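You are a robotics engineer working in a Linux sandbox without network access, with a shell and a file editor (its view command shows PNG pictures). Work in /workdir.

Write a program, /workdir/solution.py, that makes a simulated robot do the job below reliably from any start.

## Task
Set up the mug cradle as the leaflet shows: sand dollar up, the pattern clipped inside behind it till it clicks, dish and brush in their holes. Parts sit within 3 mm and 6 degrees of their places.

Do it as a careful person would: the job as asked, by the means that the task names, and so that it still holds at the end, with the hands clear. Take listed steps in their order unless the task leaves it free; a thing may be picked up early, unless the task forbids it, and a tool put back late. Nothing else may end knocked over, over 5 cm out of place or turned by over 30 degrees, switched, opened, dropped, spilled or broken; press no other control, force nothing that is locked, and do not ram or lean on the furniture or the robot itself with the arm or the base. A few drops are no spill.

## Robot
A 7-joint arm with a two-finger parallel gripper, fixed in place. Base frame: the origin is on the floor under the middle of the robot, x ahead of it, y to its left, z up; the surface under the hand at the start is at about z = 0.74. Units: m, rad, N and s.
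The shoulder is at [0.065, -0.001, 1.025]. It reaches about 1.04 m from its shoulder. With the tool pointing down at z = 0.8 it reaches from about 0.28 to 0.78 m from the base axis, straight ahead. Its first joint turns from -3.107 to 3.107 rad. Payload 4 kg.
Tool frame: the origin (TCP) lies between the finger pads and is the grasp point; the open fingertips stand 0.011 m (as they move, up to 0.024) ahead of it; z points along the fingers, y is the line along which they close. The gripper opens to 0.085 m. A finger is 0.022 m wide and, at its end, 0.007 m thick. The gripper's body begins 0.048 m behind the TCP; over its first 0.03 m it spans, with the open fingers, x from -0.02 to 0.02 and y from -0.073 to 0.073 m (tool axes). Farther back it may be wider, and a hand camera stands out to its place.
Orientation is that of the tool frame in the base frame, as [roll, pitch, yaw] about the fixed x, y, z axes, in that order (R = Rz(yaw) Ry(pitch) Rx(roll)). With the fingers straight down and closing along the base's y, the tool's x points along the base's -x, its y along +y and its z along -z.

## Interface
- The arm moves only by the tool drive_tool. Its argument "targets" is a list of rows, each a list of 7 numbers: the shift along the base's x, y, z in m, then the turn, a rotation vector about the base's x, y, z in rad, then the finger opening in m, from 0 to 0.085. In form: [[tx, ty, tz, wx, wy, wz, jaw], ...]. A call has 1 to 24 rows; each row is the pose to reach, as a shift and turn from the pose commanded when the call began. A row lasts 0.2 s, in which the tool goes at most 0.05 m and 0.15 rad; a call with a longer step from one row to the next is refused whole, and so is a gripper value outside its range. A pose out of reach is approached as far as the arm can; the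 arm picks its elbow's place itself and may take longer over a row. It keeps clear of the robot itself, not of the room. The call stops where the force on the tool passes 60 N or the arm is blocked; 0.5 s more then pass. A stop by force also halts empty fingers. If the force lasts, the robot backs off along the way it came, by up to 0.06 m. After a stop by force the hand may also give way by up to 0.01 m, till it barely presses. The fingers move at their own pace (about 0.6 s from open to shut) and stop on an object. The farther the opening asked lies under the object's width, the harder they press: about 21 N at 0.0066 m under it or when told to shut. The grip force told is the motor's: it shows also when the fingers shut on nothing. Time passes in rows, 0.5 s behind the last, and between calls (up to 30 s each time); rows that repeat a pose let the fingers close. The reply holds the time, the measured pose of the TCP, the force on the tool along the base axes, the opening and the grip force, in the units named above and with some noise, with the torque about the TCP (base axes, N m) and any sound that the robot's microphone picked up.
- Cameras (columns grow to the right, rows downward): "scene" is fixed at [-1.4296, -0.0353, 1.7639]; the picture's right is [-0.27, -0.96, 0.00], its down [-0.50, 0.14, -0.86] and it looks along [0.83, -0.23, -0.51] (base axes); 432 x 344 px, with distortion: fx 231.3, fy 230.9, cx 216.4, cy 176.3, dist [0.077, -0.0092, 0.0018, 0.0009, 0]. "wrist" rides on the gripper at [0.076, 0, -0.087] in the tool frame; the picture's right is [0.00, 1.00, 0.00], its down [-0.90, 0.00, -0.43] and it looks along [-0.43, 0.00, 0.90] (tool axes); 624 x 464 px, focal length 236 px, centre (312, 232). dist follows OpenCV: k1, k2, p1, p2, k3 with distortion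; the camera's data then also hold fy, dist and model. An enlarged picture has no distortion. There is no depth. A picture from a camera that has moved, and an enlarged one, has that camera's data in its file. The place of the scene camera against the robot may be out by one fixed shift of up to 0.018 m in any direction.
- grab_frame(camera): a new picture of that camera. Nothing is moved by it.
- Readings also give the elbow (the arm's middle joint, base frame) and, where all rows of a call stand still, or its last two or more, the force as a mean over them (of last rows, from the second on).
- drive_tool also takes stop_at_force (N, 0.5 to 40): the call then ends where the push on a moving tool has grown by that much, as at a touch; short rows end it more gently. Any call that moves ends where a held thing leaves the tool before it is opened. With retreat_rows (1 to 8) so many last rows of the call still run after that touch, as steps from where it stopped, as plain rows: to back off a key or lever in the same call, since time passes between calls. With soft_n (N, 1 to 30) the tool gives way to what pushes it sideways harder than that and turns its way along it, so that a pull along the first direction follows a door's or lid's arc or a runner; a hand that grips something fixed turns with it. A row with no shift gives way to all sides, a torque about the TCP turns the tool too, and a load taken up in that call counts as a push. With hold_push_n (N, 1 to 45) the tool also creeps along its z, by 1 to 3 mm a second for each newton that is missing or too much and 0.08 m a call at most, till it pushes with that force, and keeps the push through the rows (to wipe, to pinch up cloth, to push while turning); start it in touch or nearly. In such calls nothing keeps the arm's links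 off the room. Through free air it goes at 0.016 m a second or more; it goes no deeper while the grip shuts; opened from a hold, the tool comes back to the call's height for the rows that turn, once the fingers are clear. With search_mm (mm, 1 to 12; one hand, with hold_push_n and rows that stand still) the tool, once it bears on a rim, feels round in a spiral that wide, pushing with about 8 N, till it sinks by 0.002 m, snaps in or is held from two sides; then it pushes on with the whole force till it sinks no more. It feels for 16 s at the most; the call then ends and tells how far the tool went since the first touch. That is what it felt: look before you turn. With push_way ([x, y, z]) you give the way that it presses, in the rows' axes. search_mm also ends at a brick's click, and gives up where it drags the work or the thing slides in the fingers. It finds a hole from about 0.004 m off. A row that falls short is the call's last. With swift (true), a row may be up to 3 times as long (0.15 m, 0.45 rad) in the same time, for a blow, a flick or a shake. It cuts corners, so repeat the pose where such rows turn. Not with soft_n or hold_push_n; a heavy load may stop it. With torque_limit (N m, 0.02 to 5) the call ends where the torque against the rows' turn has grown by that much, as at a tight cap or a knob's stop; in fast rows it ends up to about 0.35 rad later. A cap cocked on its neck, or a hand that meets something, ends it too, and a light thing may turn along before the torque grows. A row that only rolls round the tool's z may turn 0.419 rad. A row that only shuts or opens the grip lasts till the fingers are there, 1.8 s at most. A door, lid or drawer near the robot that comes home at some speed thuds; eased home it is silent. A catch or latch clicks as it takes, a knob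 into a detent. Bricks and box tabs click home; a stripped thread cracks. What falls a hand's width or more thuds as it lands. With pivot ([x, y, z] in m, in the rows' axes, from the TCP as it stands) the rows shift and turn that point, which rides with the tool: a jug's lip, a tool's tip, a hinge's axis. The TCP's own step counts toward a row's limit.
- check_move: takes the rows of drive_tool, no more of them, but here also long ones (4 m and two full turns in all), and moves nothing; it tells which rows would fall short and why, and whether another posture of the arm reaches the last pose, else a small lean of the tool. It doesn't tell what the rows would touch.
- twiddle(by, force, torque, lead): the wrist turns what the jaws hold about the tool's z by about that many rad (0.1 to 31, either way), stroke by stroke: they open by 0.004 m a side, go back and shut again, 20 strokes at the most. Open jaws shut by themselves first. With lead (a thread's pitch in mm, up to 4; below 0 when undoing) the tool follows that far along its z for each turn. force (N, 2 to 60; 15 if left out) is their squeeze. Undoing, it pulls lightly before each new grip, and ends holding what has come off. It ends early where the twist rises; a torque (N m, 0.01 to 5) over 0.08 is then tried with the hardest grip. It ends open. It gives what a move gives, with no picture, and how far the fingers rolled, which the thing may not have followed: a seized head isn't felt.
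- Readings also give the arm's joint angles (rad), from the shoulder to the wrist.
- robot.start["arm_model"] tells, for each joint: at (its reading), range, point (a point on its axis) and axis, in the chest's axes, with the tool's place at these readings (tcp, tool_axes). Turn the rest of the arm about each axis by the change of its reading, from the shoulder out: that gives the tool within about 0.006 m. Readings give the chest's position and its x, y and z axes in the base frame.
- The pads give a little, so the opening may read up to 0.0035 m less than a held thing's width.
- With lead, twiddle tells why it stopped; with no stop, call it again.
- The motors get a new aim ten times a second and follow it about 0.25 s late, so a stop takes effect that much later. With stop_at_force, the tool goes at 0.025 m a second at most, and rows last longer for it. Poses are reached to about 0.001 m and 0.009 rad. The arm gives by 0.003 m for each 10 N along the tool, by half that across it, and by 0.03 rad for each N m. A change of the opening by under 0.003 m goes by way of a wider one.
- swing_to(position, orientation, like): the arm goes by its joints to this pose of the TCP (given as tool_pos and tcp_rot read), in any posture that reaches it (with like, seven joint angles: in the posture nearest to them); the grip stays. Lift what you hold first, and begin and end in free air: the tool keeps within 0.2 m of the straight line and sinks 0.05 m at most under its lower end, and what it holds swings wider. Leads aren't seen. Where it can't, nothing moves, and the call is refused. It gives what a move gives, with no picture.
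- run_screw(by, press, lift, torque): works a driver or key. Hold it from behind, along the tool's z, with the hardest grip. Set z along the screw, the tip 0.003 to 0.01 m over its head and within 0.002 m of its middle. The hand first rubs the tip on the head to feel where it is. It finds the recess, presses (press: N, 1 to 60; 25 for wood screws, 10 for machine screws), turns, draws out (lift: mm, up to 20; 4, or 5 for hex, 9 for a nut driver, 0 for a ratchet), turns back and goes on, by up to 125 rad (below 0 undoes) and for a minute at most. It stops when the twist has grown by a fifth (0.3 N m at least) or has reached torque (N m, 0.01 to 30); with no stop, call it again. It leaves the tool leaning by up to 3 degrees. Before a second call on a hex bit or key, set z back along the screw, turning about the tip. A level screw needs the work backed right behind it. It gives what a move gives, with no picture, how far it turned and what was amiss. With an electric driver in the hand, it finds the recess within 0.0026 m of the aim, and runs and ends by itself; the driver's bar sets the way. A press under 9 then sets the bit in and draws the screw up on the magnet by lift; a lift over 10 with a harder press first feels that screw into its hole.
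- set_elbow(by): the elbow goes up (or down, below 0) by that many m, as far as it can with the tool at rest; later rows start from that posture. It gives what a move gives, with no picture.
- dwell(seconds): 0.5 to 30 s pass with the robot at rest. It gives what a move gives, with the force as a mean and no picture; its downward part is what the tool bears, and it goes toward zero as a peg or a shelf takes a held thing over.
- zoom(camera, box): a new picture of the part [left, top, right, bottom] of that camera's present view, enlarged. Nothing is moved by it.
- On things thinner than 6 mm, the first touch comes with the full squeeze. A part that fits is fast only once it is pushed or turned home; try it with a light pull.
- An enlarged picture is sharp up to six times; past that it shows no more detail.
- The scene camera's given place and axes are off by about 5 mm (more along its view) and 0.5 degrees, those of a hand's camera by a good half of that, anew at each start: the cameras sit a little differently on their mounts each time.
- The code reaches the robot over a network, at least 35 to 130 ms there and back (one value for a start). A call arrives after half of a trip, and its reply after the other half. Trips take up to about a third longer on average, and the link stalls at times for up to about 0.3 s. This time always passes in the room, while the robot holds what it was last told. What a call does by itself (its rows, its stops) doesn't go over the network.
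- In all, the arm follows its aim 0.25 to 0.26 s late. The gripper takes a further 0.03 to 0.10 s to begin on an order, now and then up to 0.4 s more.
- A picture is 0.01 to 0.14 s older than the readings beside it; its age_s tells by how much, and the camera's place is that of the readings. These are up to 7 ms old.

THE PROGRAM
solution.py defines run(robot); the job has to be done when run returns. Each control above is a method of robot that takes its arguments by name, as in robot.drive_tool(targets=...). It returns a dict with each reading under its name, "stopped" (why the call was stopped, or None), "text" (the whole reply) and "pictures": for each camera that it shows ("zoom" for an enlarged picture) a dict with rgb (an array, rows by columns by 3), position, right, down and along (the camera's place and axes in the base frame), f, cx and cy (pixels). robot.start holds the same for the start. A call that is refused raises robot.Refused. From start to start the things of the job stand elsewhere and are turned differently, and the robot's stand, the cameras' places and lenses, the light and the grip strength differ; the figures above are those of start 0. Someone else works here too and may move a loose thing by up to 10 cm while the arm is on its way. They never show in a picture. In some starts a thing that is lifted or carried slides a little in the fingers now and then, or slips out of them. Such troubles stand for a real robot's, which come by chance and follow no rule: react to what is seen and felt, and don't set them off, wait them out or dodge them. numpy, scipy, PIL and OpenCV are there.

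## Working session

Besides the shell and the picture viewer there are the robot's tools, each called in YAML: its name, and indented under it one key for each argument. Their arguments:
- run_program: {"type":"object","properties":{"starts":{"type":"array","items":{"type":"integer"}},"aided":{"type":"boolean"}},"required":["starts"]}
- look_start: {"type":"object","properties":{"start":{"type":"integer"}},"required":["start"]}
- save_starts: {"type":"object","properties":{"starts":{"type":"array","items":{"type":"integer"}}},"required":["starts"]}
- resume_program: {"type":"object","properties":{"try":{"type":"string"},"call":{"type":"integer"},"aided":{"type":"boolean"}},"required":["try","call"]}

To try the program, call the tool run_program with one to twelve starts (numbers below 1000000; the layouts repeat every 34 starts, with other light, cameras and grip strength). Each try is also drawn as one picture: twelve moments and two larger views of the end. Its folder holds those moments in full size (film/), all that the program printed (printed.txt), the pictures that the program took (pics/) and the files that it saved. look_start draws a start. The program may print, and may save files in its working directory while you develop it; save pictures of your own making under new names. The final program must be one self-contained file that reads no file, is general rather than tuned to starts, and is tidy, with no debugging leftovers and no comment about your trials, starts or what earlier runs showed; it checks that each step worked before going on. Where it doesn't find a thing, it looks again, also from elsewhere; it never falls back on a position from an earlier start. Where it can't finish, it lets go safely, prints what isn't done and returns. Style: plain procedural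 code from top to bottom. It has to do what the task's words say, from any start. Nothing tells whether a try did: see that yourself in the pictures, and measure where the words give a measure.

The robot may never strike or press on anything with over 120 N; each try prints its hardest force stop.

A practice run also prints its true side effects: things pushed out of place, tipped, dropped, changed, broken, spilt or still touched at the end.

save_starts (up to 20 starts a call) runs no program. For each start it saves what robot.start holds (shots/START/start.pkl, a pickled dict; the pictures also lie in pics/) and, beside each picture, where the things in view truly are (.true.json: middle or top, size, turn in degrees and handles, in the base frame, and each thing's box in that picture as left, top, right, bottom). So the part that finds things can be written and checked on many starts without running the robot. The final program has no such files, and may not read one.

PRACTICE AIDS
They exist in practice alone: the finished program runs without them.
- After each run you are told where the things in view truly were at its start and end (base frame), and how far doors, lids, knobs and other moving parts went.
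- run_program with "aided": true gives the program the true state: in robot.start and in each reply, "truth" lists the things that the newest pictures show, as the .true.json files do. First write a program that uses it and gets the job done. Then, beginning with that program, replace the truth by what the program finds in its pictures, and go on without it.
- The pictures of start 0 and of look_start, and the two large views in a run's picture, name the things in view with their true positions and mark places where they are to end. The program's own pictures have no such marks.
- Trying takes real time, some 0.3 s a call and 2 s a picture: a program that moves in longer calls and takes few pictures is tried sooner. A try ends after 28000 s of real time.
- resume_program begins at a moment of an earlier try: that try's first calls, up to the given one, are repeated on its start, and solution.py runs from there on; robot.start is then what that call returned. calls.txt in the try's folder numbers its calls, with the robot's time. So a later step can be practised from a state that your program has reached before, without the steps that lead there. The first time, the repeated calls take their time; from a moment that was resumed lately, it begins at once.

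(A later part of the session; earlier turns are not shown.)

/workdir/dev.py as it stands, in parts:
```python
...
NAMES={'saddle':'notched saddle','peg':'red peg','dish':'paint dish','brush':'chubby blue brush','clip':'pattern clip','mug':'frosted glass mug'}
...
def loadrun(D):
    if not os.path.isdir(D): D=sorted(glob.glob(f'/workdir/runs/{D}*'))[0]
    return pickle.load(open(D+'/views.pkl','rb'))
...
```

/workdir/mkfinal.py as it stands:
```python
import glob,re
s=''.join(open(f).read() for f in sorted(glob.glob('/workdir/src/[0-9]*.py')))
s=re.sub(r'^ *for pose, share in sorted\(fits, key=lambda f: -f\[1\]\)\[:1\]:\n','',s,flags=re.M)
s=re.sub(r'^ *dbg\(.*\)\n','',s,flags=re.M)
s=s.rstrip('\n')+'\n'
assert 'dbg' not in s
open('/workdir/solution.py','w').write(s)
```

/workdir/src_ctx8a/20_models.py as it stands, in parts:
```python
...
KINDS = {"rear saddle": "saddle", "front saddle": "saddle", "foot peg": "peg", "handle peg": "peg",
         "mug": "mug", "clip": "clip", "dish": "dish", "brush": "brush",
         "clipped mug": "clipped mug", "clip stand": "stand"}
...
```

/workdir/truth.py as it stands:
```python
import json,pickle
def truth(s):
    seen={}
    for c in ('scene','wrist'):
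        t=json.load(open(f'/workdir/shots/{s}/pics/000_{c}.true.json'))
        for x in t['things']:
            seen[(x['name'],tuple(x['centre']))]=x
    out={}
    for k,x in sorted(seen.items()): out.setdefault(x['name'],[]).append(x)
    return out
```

```bash
cd /workdir && grep -l "not where it was" runs/*/printed.txt | sed 's/runs.//;s/.printed.txt//' | tr '\n' ' '; echo; grep -H "find base" runs/0[3-5]*/dbg.txt | cut -c1-110 | head -20; ls runs/057_start196; grep -il "someone\|moved" runs/*/*.txt | head
```

```text
037_start27 038_start32 039_start28 039_start32 040_start103 040_start106 040_start107 044_start113 045_start122 045_start126 046_start122 046_start45 046_start54 048_start138 050_start164 051_start159 
runs/038_start32/dbg.txt:[c574 v157] find base [ 96.  671.6 760. ] [  0.    0.  -31.4] 0.1959
runs/038_start32/dbg.txt:[c619 v169] find base [ 96.2 670.7 760. ] [  0.    0.  -32.2] 0.2081
runs/038_start32/dbg.txt:[c638 v173] find base [ 97.1 670.6 760. ] [ -0.    0.  -31.3] 0.1959
runs/038_start32/dbg.txt:[c684 v186] find base [ 95.7 671.7 760. ] [ -0.    0.  -31.3] 0.1912
runs/038_start32/dbg.txt:[c703 v190] find base [ 96.2 670.7 760. ] [  0.    0.  -31.9] 0.1959
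runs/040_start103/dbg.txt:[c188 v59] find base [468.1  70.1 760. ] [  0.   0. -90.] 0.6198
runs/055_start183/dbg.txt:[c147 v40] find base [213.7 382.9 760. ] [ -0.   -0.  132.9] 0.6061
calls.txt
dbg.txt
film
film.png
log.txt
pics
printed.txt
solution.py
views.pkl
runs/005_start1/printed.txt
runs/021_start0/dbg.txt
runs/021_start0/log.txt
runs/021_start0/printed.txt
runs/021_start12/dbg.txt
runs/021_start12/log.txt
runs/021_start12/printed.txt
runs/021_start13/dbg.txt
runs/021_start13/log.txt
runs/021_start13/printed.txt
```

```bash
cd /workdir && cat > t3.py <<'EOF'
from dev import *
import multiprocessing as mp
def job(R):
    try: V=loadrun(R)
    except Exception: return None
    last={}; out=[]; touched=set(); n=0
    for i,r in enumerate(V):
        if not r['truth']: continue
        n+=1
        try: s=pickle.loads(r['state'])
        except Exception: continue
        if s.get('held'): touched.add(NAMES.get(KINDS.get(s['held'])))
        names=[x['name'] for x in r['truth']]
        for x in r['truth']:
            if x['name'] in('notched saddle','red peg') or x['name'] in touched or 'centre' not in x: continue
            c=np.array(x['centre'])
            if x['name'] in last and names.count(x['name'])==1 and np.linalg.norm(c-last[x['name']])>0.015: out.append((i,x['name'],np.round((c-last[x['name']])*1e3).tolist(),r['who'][-2])); touched.add(x['name'])
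            last[x['name']]=c
    return (R[5:],out) if n else None
if __name__=='__main__':
    Rs=[r for r in sorted(glob.glob('runs/0[3-5]*')) if os.path.isdir(r)]
    with mp.Pool(6) as p: O=[o for o in p.map(job,Rs) if o]
    print(len(O))
    for r,o in O:
        if o: print(r,o[:3])
EOF
python3 t3.py | cut -c1-220; grep -i "moved" runs/005_start1/printed.txt | head -3 | cut -c1-200
```

```text
153
037_start27 [(66, 'paint dish', [57.0, 18.0, 0.0], 'find')]
038_start32 [(131, 'chubby blue brush', [-74.0, 269.0, -55.0], 'find')]
039_start28 [(67, 'paint dish', [72.0, 30.0, 0.0], 'close_in')]
039_start32 [(79, 'chubby blue brush', [-142.0, 269.0, -55.0], 'find')]
040_start103 [(80, 'paint dish', [-11.0, -50.0, 0.0], 'close_in')]
043_start106 [(73, 'chubby blue brush', [-239.0, 260.0, -55.0], 'find')]
045_start126 [(81, 'paint dish', [52.0, -17.0, 0.0], 'find')]
045_start131 [(75, 'chubby blue brush', [16.0, -6.0, -1.0], 'find')]
046_start45 [(64, 'paint dish', [89.0, 16.0, 0.0], 'close_in')]
046_start54 [(69, 'paint dish', [80.0, 19.0, 0.0], 'close_in'), (81, 'chubby blue brush', [-85.0, 157.0, -57.0], 'find')]
047_start142 [(71, 'chubby blue brush', [-65.0, 284.0, -55.0], 'find')]
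049_start150 [(101, 'chubby blue brush', [-76.0, 325.0, -55.0], 'find')]
055_start183 [(37, 'cradle base', [-45.0, -9.0, 0.0], 'deliver')]
refused it found no way there; nothing moved
```

```bash
cd /workdir && python3 mkfinal.py && cp solution.py final_v2.py && md5sum solution.py
```

```text
4ee872ef01de790412f8ae87c8d0858a  solution.py
```

run_program:
  starts: [199,200,201,202,203,204,205,206,207,208,209,210]

```text
start 199: the program ran to its end; ended at 490 s after 261 calls; force stops 0; side effects: none; picture: runs/058_start199/film.png
truly, at the start (base frame, m): cradle base middle [0.317, 0.416, 0.75], turned -45.0 degrees; notched saddle middle [0.052, 0.656, 0.779], turned -48.0 degrees; red peg middle [0.098, 0.516, 0.787], turned -48.0 degrees; notched saddle middle [0.092, 0.612, 0.779], turned -48.0 degrees; red peg middle [0.187, 0.596, 0.787], turned -48.0 degrees; frosted glass mug middle [0.49, 0.244, 0.805], turned -31.0 degrees; paint dish middle [0.442, 0.141, 0.77], turned -51.0 degrees; chubby blue brush middle [0.502, 0.074, 0.821], turned -51.0 degrees; pattern clip middle [0.642, 0.207, 0.816], turned -51.0 degrees; mug board middle [0.511, 0.198, 0.789], turned -51.0 degrees; leaflet middle [0.549, 0.625, 0.873], turned -51.0 degrees
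truly, at the end (base frame, m): cradle base middle [0.317, 0.416, 0.75], turned -45.0 degrees; notched saddle middle [0.272, 0.444, 0.783], turned -45.0 degrees; red peg middle [0.36, 0.483, 0.791], turned -113.0 degrees; notched saddle middle [0.309, 0.407, 0.784], turned 135.0 degrees; red peg middle [0.243, 0.472, 0.791], turned -73.0 degrees; frosted glass mug middle [0.297, 0.448, 0.837], turned -135.0 degrees; paint dish middle [0.343, 0.318, 0.762], turned -156.0 degrees; chubby blue brush middle [0.429, 0.389, 0.825], turned -34.0 degrees; pattern clip middle [0.296, 0.42, 0.889], turned -135.0 degrees; cradle parts board middle [0.099, 0.604, 0.749], turned -48.0 degrees
The cradle is set up.

start 200: the program ran to its end; ended at 532 s after 281 calls; force stops 0; side effects: none; picture: runs/058_start200/film.png
truly, at the start (base frame, m): cradle base middle [0.317, 0.416, 0.75], turned -45.0 degrees; notched saddle middle [0.034, 0.67, 0.779], turned -49.0 degrees; red peg middle [0.078, 0.529, 0.787], turned -49.0 degrees; notched saddle middle [0.073, 0.625, 0.779], turned -49.0 degrees; red peg middle [0.168, 0.608, 0.787], turned -49.0 degrees; frosted glass mug middle [0.492, 0.242, 0.805], turned -28.0 degrees; paint dish middle [0.448, 0.137, 0.77], turned -48.0 degrees; chubby blue brush middle [0.512, 0.073, 0.821], turned -48.0 degrees; pattern clip middle [0.645, 0.213, 0.816], turned -48.0 degrees; mug board middle [0.515, 0.197, 0.789], turned -48.0 degrees
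truly, at the end (base frame, m): cradle base middle [0.317, 0.416, 0.75], turned -45.0 degrees; notched saddle middle [0.308, 0.407, 0.783], turned -45.0 degrees; red peg middle [0.359, 0.483, 0.791], turned -114.0 degrees; notched saddle middle [0.271, 0.444, 0.783], turned -45.0 degrees; red peg middle [0.243, 0.472, 0.791], turned -73.0 degrees; frosted glass mug middle [0.297, 0.447, 0.837], turned -135.0 degrees; paint dish middle [0.343, 0.318, 0.762], turned -153.0 degrees; chubby blue brush middle [0.428, 0.389, 0.825], turned -33.0 degrees; pattern clip middle [0.297, 0.419, 0.889], turned -135.0 degrees; cradle parts board middle [0.08, 0.617, 0.749], turned -49.0 degrees
The cradle is set up.

start 201: the program ran to its end; ended at 629 s after 318 calls; force stops 0; side effects: none; picture: runs/058_start201/film.png
truly, at the start (base frame, m): cradle base middle [0.303, 0.351, 0.75], turned -42.0 degrees; notched saddle middle [0.114, 0.712, 0.779], turned -58.0 degrees; red peg middle [0.134, 0.565, 0.787], turned -58.0 degrees; notched saddle middle [0.146, 0.66, 0.779], turned -58.0 degrees; red peg middle [0.236, 0.628, 0.787], turned -58.0 degrees; frosted glass mug middle [0.55, 0.244, 0.805], turned -31.0 degrees; paint dish middle [0.502, 0.141, 0.77], turned -51.0 degrees; chubby blue brush middle [0.562, 0.075, 0.821], turned -51.0 degrees; pattern clip middle [0.702, 0.208, 0.816], turned -51.0 degrees; mug board middle [0.571, 0.198, 0.789], turned -51.0 degrees
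truly, at the end (base frame, m): cradle base middle [0.303, 0.351, 0.75], turned -42.0 degrees; notched saddle middle [0.295, 0.342, 0.784], turned 138.0 degrees; red peg middle [0.341, 0.42, 0.791], turned -100.0 degrees; notched saddle middle [0.256, 0.377, 0.783], turned 138.0 degrees; red peg middle [0.226, 0.402, 0.791], turned -100.0 degrees; frosted glass mug middle [0.281, 0.381, 0.837], turned -132.0 degrees; paint dish middle [0.334, 0.255, 0.762], turned -153.0 degrees; chubby blue brush middle [0.416, 0.329, 0.825], turned -32.0 degrees; pattern clip middle [0.282, 0.354, 0.889], turned -131.0 degrees; cradle parts board middle [0.151, 0.652, 0.749], turned -58.0 degrees
Trouble: the clip does not click.
The cradle is set up.

start 202: the program ran to its end; ended at 515 s after 280 calls; force stops 0; side effects: none; picture: runs/058_start202/film.png
truly, at the start (base frame, m): cradle base middle [0.352, 0.451, 0.75], turned -45.0 degrees; notched saddle middle [0.043, 0.69, 0.779], turned -31.0 degrees; notched saddle middle [0.094, 0.659, 0.779], turned -31.0 degrees; frosted glass mug middle [0.536, 0.29, 0.805], turned -25.0 degrees; paint dish middle [0.498, 0.182, 0.77], turned -45.0 degrees; chubby blue brush middle [0.566, 0.122, 0.821], turned -45.0 degrees; pattern clip middle [0.691, 0.269, 0.816], turned -45.0 degrees; mug board middle [0.562, 0.246, 0.789], turned -45.0 degrees; leaflet middle [0.57, 0.676, 0.873], turned -43.0 degrees
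truly, at the end (base frame, m): cradle base middle [0.352, 0.451, 0.75], turned -45.0 degrees; notched saddle middle [0.344, 0.442, 0.783], turned 135.0 degrees; red peg middle [0.395, 0.518, 0.791], turned -97.0 degrees; notched saddle middle [0.307, 0.479, 0.783], turned -45.0 degrees; red peg middle [0.279, 0.507, 0.791], turned -77.0 degrees; frosted glass mug middle [0.333, 0.482, 0.838], turned -135.0 degrees; paint dish middle [0.379, 0.354, 0.762], turned -150.0 degrees; chubby blue brush middle [0.464, 0.424, 0.825], turned -30.0 degrees; pattern clip middle [0.332, 0.453, 0.89], turned -135.0 degrees; cradle parts board middle [0.103, 0.654, 0.749], turned -31.0 degrees
The cradle is set up.

start 203: the program ran to its end; ended at 594 s after 319 calls; force stops 0; side effects: none; picture: runs/058_start203/film.png
truly, at the start (base frame, m): cradle base middle [0.409, 0.438, 0.75], turned -134.0 degrees; notched saddle middle [0.081, 0.664, 0.779], turned -44.0 degrees; red peg middle [0.135, 0.526, 0.787], turned -44.0 degrees; notched saddle middle [0.124, 0.622, 0.779], turned -44.0 degrees; red peg middle [0.219, 0.612, 0.787], turned -44.0 degrees; frosted glass mug middle [0.545, 0.278, 0.805], turned -35.0 degrees; paint dish middle [0.503, 0.157, 0.77], turned -49.0 degrees; chubby blue brush middle [0.566, 0.092, 0.821], turned -49.0 degrees; pattern clip middle [0.701, 0.23, 0.816], turned -49.0 degrees; mug board middle [0.571, 0.216, 0.789], turned -49.0 degrees
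truly, at the end (base frame, m): cradle base middle [0.409, 0.438, 0.75], turned -134.0 degrees; notched saddle middle [0.401, 0.446, 0.783], turned -134.0 degrees; notched saddle middle [0.437, 0.483, 0.783], turned -134.0 degrees; red peg middle [0.477, 0.395, 0.791], turned -100.0 degrees; frosted glass mug middle [0.441, 0.458, 0.837], turned 136.0 degrees; paint dish middle [0.311, 0.41, 0.762], turned 37.0 degrees; chubby blue brush middle [0.384, 0.325, 0.825], turned -4.0 degrees; pattern clip middle [0.413, 0.458, 0.889], turned 136.0 degrees; leaflet middle [0.603, 0.654, 0.873], turned -41.0 degrees; cradle parts board middle [0.13, 0.614, 0.749], turned -44.0 degrees
The cradle is set up.

start 204: the program ran to its end; ended at 781 s after 406 calls; force stops 0; side effects: none; picture: runs/058_start204/film.png
truly, at the start (base frame, m): cradle base middle [0.327, 0.411, 0.75], turned -150.0 degrees; notched saddle middle [0.049, 0.691, 0.779], turned -54.0 degrees; red peg middle [0.081, 0.546, 0.787], turned -54.0 degrees; notched saddle middle [0.085, 0.642, 0.779], turned -54.0 degrees; red peg middle [0.178, 0.618, 0.787], turned -54.0 degrees; frosted glass mug middle [0.489, 0.233, 0.805], turned -25.0 degrees; paint dish middle [0.451, 0.126, 0.77], turned -45.0 degrees; chubby blue brush middle [0.518, 0.066, 0.821], turned -45.0 degrees; pattern clip middle [0.644, 0.212, 0.816], turned -45.0 degrees; mug board middle [0.515, 0.189, 0.789], turned -45.0 degrees; leaflet middle [0.532, 0.639, 0.873], turned -52.0 degrees
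truly, at the end (base frame, m): cradle base middle [0.327, 0.411, 0.75], turned -150.0 degrees; notched saddle middle [0.321, 0.422, 0.784], turned -150.0 degrees; red peg middle [0.382, 0.353, 0.791], turned -74.0 degrees; notched saddle middle [0.366, 0.448, 0.783], turned -150.0 degrees; red peg middle [0.401, 0.467, 0.791], turned -174.0 degrees; frosted glass mug middle [0.364, 0.423, 0.837], turned 120.0 degrees; paint dish middle [0.226, 0.41, 0.762], turned 31.0 degrees; chubby blue brush middle [0.272, 0.31, 0.825], turned -34.0 degrees; pattern clip middle [0.337, 0.431, 0.889], turned 120.0 degrees; mug board middle [0.514, 0.189, 0.789], turned -45.0 degrees
Trouble: the rear saddle slipped out of the fingers.
Trouble: the rear saddle slipped out of the fingers.
Trouble: the foot peg slipped out of the fingers.
The cradle is set up.

start 205: the program ran to its end; ended at 559 s after 313 calls; force stops 0; side effects: none; picture: runs/058_start205/film.png
truly, at the start (base frame, m): cradle base middle [0.468, 0.07, 0.75], turned -90.0 degrees; notched saddle middle [0.459, 0.465, 0.779], turned -99.0 degrees; red peg middle [0.38, 0.34, 0.787], turned -99.0 degrees; notched saddle middle [0.45, 0.405, 0.779], turned -99.0 degrees; red peg middle [0.498, 0.322, 0.787], turned -99.0 degrees; frosted glass mug middle [0.461, -0.181, 0.805], turned -70.0 degrees; paint dish middle [0.358, -0.23, 0.77], turned -90.0 degrees; chubby blue brush middle [0.363, -0.32, 0.821], turned -90.0 degrees; pattern clip middle [0.555, -0.305, 0.816], turned -90.0 degrees; leaflet middle [0.743, 0.046, 0.873], turned -88.0 degrees; mug board middle [0.448, -0.23, 0.789], turned -90.0 degrees
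truly, at the end (base frame, m): cradle base middle [0.468, 0.07, 0.75], turned -90.0 degrees; notched saddle middle [0.456, 0.07, 0.783], turned -90.0 degrees; red peg middle [0.456, 0.162, 0.791], turned -88.0 degrees; notched saddle middle [0.456, 0.122, 0.783], turned -90.0 degrees; red peg middle [0.545, 0.087, 0.791], turned -146.0 degrees; frosted glass mug middle [0.476, 0.107, 0.837], turned -180.0 degrees; paint dish middle [0.417, -0.018, 0.762], turned 177.0 degrees; chubby blue brush middle [0.528, -0.028, 0.825], turned -40.0 degrees; pattern clip middle [0.456, 0.088, 0.889], turned -180.0 degrees; cradle parts board middle [0.449, 0.396, 0.749], turned -99.0 degrees
truly, parts that move: brown carton back bottom flap turns from 90 (shut) to 0 (open) degrees: 0 at the start, 0 to 0 on the way, 0 at the end
Trouble: the front saddle slipped out of the fingers.
The cradle is set up.

start 206: the program ran to its end; ended at 540 s after 279 calls; force stops 0; side effects: none; picture: runs/058_start206/film.png
truly, at the start (base frame, m): cradle base middle [0.443, 0.082, 0.75], turned -93.0 degrees; notched saddle middle [0.478, 0.469, 0.779], turned -89.0 degrees; red peg middle [0.421, 0.332, 0.787], turned -89.0 degrees; notched saddle middle [0.479, 0.409, 0.779], turned -89.0 degrees; red peg middle [0.541, 0.335, 0.787], turned -89.0 degrees; frosted glass mug middle [0.504, -0.169, 0.805], turned -64.0 degrees; paint dish middle [0.407, -0.229, 0.77], turned -84.0 degrees; chubby blue brush middle [0.422, -0.318, 0.821], turned -84.0 degrees; pattern clip middle [0.612, -0.282, 0.816], turned -84.0 degrees; leaflet middle [0.805, 0.089, 0.873], turned -95.0 degrees; mug board middle [0.497, -0.219, 0.789], turned -84.0 degrees
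truly, at the end (base frame, m): cradle base middle [0.443, 0.082, 0.75], turned -93.0 degrees; notched saddle middle [0.431, 0.082, 0.783], turned 87.0 degrees; red peg middle [0.435, 0.174, 0.791], turned -102.0 degrees; notched saddle middle [0.433, 0.134, 0.783], turned -93.0 degrees; red peg middle [0.521, 0.096, 0.791], turned -81.0 degrees; frosted glass mug middle [0.453, 0.117, 0.837], turned 177.0 degrees; paint dish middle [0.389, -0.003, 0.762], turned 164.0 degrees; chubby blue brush middle [0.498, -0.019, 0.825], turned -81.0 degrees; pattern clip middle [0.432, 0.099, 0.889], turned 177.0 degrees; cradle parts board middle [0.48, 0.399, 0.749], turned -89.0 degrees
The cradle is set up.

start 207: the program ran to its end; ended at 547 s after 282 calls; force stops 0; side effects: none; picture: runs/058_start207/film.png
truly, at the start (base frame, m): cradle base middle [0.347, 0.404, 0.75], turned -51.0 degrees; notched saddle middle [0.123, 0.707, 0.779], turned -44.0 degrees; red peg middle [0.178, 0.569, 0.787], turned -44.0 degrees; notched saddle middle [0.166, 0.665, 0.779], turned -44.0 degrees; red peg middle [0.262, 0.655, 0.787], turned -44.0 degrees; frosted glass mug middle [0.602, 0.282, 0.805], turned -31.0 degrees; paint dish middle [0.552, 0.18, 0.77], turned -51.0 degrees; chubby blue brush middle [0.612, 0.113, 0.821], turned -51.0 degrees; pattern clip middle [0.753, 0.244, 0.816], turned -51.0 degrees
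truly, at the end (base frame, m): cradle base middle [0.347, 0.404, 0.75], turned -51.0 degrees; notched saddle middle [0.305, 0.436, 0.783], turned 129.0 degrees; red peg middle [0.396, 0.466, 0.791], turned -95.0 degrees; notched saddle middle [0.338, 0.396, 0.783], turned 129.0 degrees; red peg middle [0.28, 0.467, 0.791], turned -76.0 degrees; frosted glass mug middle [0.33, 0.437, 0.837], turned -140.0 degrees; paint dish middle [0.364, 0.304, 0.762], turned -162.0 degrees; chubby blue brush middle [0.456, 0.366, 0.825], turned -41.0 degrees; pattern clip middle [0.327, 0.41, 0.889], turned -140.0 degrees; cradle parts board middle [0.173, 0.658, 0.749], turned -44.0 degrees
The cradle is set up.

start 208: the program ran to its end; ended at 708 s after 381 calls; force stops 0; side effects: none; picture: runs/058_start208/film.png
truly, at the start (base frame, m): cradle base middle [0.332, 0.561, 0.75], turned -132.0 degrees; notched saddle middle [0.056, 0.773, 0.779], turned -49.0 degrees; red peg middle [0.1, 0.632, 0.787], turned -49.0 degrees; notched saddle middle [0.096, 0.728, 0.779], turned -49.0 degrees; red peg middle [0.19, 0.711, 0.787], turned -49.0 degrees; frosted glass mug middle [0.489, 0.38, 0.805], turned -24.0 degrees; paint dish middle [0.452, 0.272, 0.77], turned -44.0 degrees; chubby blue brush middle [0.521, 0.213, 0.821], turned -44.0 degrees; pattern clip middle [0.643, 0.361, 0.816], turned -44.0 degrees; mug board middle [0.515, 0.336, 0.789], turned -44.0 degrees
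truly, at the end (base frame, m): cradle base middle [0.332, 0.562, 0.75], turned -132.0 degrees; notched saddle middle [0.358, 0.608, 0.783], turned 48.0 degrees; red peg middle [0.402, 0.523, 0.791], turned -81.0 degrees; notched saddle middle [0.324, 0.57, 0.783], turned -132.0 degrees; frosted glass mug middle [0.362, 0.582, 0.837], turned 138.0 degrees; paint dish middle [0.236, 0.529, 0.762], turned 44.0 degrees; chubby blue brush middle [0.312, 0.448, 0.825], turned -36.0 degrees; pattern clip middle [0.335, 0.581, 0.889], turned 138.0 degrees; cradle parts board middle [0.102, 0.721, 0.749], turned -49.0 degrees; leaflet middle [0.556, 0.754, 0.873], turned -45.0 degrees
The cradle is set up.

start 209: the program ran to its end; ended at 538 s after 295 calls; force stops 0; side effects: none; picture: runs/058_start209/film.png
truly, at the start (base frame, m): cradle base middle [0.419, 0.391, 0.75], turned -35.0 degrees; notched saddle middle [0.117, 0.628, 0.779], turned -39.0 degrees; red peg middle [0.184, 0.497, 0.787], turned -39.0 degrees; notched saddle middle [0.164, 0.59, 0.779], turned -39.0 degrees; red peg middle [0.26, 0.59, 0.787], turned -39.0 degrees; frosted glass mug middle [0.599, 0.201, 0.805], turned -25.0 degrees; paint dish middle [0.561, 0.093, 0.77], turned -45.0 degrees; chubby blue brush middle [0.628, 0.033, 0.821], turned -45.0 degrees; pattern clip middle [0.753, 0.18, 0.816], turned -45.0 degrees; cradle parts board middle [0.172, 0.584, 0.749], turned -39.0 degrees
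truly, at the end (base frame, m): cradle base middle [0.419, 0.391, 0.75], turned -35.0 degrees; notched saddle middle [0.412, 0.381, 0.783], turned 145.0 degrees; red peg middle [0.449, 0.464, 0.791], turned -94.0 degrees; notched saddle middle [0.37, 0.411, 0.783], turned -35.0 degrees; red peg middle [0.337, 0.434, 0.791], turned -74.0 degrees; frosted glass mug middle [0.395, 0.418, 0.837], turned -125.0 degrees; paint dish middle [0.464, 0.3, 0.762], turned -140.0 degrees; chubby blue brush middle [0.534, 0.384, 0.825], turned -40.0 degrees; pattern clip middle [0.399, 0.39, 0.889], turned -125.0 degrees; cradle parts board middle [0.172, 0.584, 0.749], turned -39.0 degrees
The cradle is set up.

start 210: the program ran to its end; ended at 652 s after 364 calls; force stops 0; side effects: none; picture: runs/058_start210/film.png
truly, at the start (base frame, m): cradle base middle [0.387, 0.416, 0.75], turned -45.0 degrees; notched saddle middle [0.111, 0.666, 0.779], turned -52.0 degrees; red peg middle [0.147, 0.522, 0.787], turned -52.0 degrees; notched saddle middle [0.148, 0.619, 0.779], turned -52.0 degrees; red peg middle [0.242, 0.596, 0.787], turned -52.0 degrees; frosted glass mug middle [0.549, 0.231, 0.805], turned -25.0 degrees; paint dish middle [0.51, 0.124, 0.77], turned -45.0 degrees; chubby blue brush middle [0.577, 0.063, 0.821], turned -45.0 degrees; pattern clip middle [0.703, 0.209, 0.816], turned -45.0 degrees; mug board middle [0.574, 0.187, 0.789], turned -45.0 degrees; leaflet middle [0.581, 0.633, 0.873], turned -57.0 degrees; cradle parts board middle [0.154, 0.611, 0.749], turned -52.0 degrees
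truly, at the end (base frame, m): cradle base middle [0.387, 0.416, 0.75], turned -45.0 degrees; notched saddle middle [0.379, 0.408, 0.783], turned 135.0 degrees; red peg middle [0.43, 0.483, 0.791], turned -97.0 degrees; notched saddle middle [0.342, 0.444, 0.783], turned -45.0 degrees; red peg middle [0.314, 0.472, 0.791], turned -71.0 degrees; frosted glass mug middle [0.368, 0.447, 0.837], turned -135.0 degrees; paint dish middle [0.414, 0.319, 0.762], turned -150.0 degrees; chubby blue brush middle [0.499, 0.39, 0.825], turned -30.0 degrees; pattern clip middle [0.368, 0.419, 0.889], turned -135.0 degrees; cradle parts board middle [0.155, 0.61, 0.749], turned -52.0 degrees
truly, parts that move: brown carton left bottom flap turns from 90 (shut) to 0 (open) degrees: 0 at the start, 0 to 0 on the way, 0 at the end; brown carton front bottom flap turns from 90 (shut) to 0 (open) degrees: 0 at the start, 0 to 0 on the way, 0 at the end; brown carton back bottom flap turns from 90 (shut) to 0 (open) degrees: 0 at the start, 0 to 0 on the way, 0 at the end
The cradle is set up.
```

```bash
cd /workdir; ls runs/058_start203 runs/058_start203/film; cat pm.py; cat > t3.py <<'EOF'
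import numpy as np
# base x,y,yaw ; saddles ; pegs ; mug ; dish ; brush ; clip  (true end positions, mm)
D={199:(317,416,-45,[(272,444),(309,407),(360,483),(243,472),(297,448),(343,318),(429,389),(296,420)]),
200:(317,416,-45,[(308,407),(271,444),(359,483),(243,472),(297,447),(343,318),(428,389),(297,419)]),
201:(303,351,-42,[(295,342),(256,377),(341,420),(226,402),(281,381),(334,255),(416,329),(282,354)]),
202:(352,451,-45,[(344,442),(307,479),(395,518),(279,507),(333,482),(379,354),(464,424),(332,453)]),
203:(409,438,-134,[(401,446),(437,483),(477,395),(441,458),(311,410),(384,325),(413,458)]),
204:(327,411,-150,[(321,422),(366,448),(382,353),(401,467),(364,423),(226,410),(272,310),(337,431)]),
205:(468,70,-90,[(456,70),(456,122),(456,162),(545,87),(476,107),(417,-18),(528,-28),(456,88)]),
206:(443,82,-93,[(431,82),(433,134),(435,174),(521,96),(453,117),(389,-3),(498,-19),(432,99)]),
207:(347,404,-51,[(305,436),(338,396),(396,466),(280,467),(330,437),(364,304),(456,366),(327,410)]),
208:(332,562,-132,[(358,608),(324,570),(402,523),(362,582),(236,529),(312,448),(335,581)]),
209:(419,391,-35,[(412,381),(370,411),(449,464),(337,434),(395,418),(464,300),(534,384),(399,390)]),
210:(387,416,-45,[(379,408),(342,444),(430,483),(314,472),(368,447),(414,319),(499,390),(368,419)])}
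N={'rs':(-52,-12),'fs':(0,-12),'fp':(-92,-12),'hp':(-17.6,77.5),'mug':(-35.9,8.5),'dish':(87.8,-49.9),'brush':(97.8,60),'clip':(-16.6,-12)}
for s,(x,y,a,P) in D.items():
    a=np.radians(a); R=np.array([[np.cos(a),np.sin(a)],[-np.sin(a),np.cos(a)]])
    o=[min((np.linalg.norm(R@(np.array(p)-(x,y))-v),k) for k,v in N.items()) for p in P]
    print(s,' '.join(f'{k} {d:.1f}' for d,k in sorted(o,key=lambda t:t[1])))
EOF
python3 t3.py; python3 - <<'EOF'
import glob,cv2,numpy as np
ims=[]
for R in sorted(glob.glob('/workdir/runs/058*')):
    P=sorted(glob.glob(R+'/pics/*.png')); im=cv2.resize(cv2.imread(P[-2]),(440,327),interpolation=cv2.INTER_AREA)
    cv2.putText(im,R[-3:],(5,22),0,0.7,(255,0,255),2); ims.append(im)
cv2.imwrite('/workdir/pics/a.png',np.vstack([np.hstack(ims[i:i+4]) for i in (0,4,8)]))
EOF
```

```text
runs/058_start203:
calls.txt
film
film.png
pics
printed.txt
solution.py

runs/058_start203/film:
00_0s.png
01_31s.png
02_65s.png
03_95s.png
04_120s.png
05_151s.png
06_203s.png
07_255s.png
08_317s.png
09_395s.png
10_489s.png
11_594s.png
from dev import *
R,cols,w=sys.argv[1],int(sys.argv[2]),int(sys.argv[3]); ims=[]
for n in sys.argv[4:]:
    r,n=(n.split(':') if ':' in n else (R,n))
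    im=cv2.imread(glob.glob(f'runs/{r}/pics/{int(n):03d}_*.png')[0])[...,::-1].copy(); cv2.putText(im,n,(5,45),0,1.6,(255,0,255),3); ims.append(im)
sheet(ims,cols,w)
199 brush 0.5 clip 1.1 dish 1.0 fp 0.7 fs 0.7 hp 0.7 mug 0.9 rs 0.4
200 brush 0.6 clip 0.3 dish 1.0 fp 0.7 fs 0.7 hp 0.4 mug 0.7 rs 0.8
201 brush 1.2 clip 1.0 dish 0.9 fp 1.7 fs 0.1 hp 0.9 mug 1.1 rs 0.3
202 brush 0.5 clip 1.3 dish 0.4 fp 0.8 fs 0.7 hp 0.7 mug 0.5 rs 0.4
203 brush 1.0 clip 1.1 dish 1.2 fs 0.7 hp 1.8 mug 1.0 rs 0.9
204 brush 0.3 clip 2.1 dish 0.3 fp 0.5 fs 0.6 hp 1.1 mug 2.2 rs 0.6
205 brush 0.2 clip 1.4 dish 1.1 fp 0.0 fs 0.0 hp 0.8 mug 1.2 rs 0.0
206 brush 0.3 clip 0.2 dish 0.4 fp 1.0 fs 0.6 hp 0.6 mug 0.5 rs 0.9
207 brush 0.9 clip 0.7 dish 0.6 fp 1.0 fs 0.6 hp 0.5 mug 1.0 rs 0.9
208 brush 1.4 clip 1.6 dish 1.2 fs 0.9 hp 0.7 mug 1.0 rs 0.7
209 brush 0.5 clip 0.8 dish 1.7 fp 0.3 fs 0.2 hp 0.6 mug 0.8 rs 0.5
210 brush 0.8 clip 1.2 dish 0.4 fp 0.8 fs 0.7 hp 0.7 mug 0.5 rs 0.4
```

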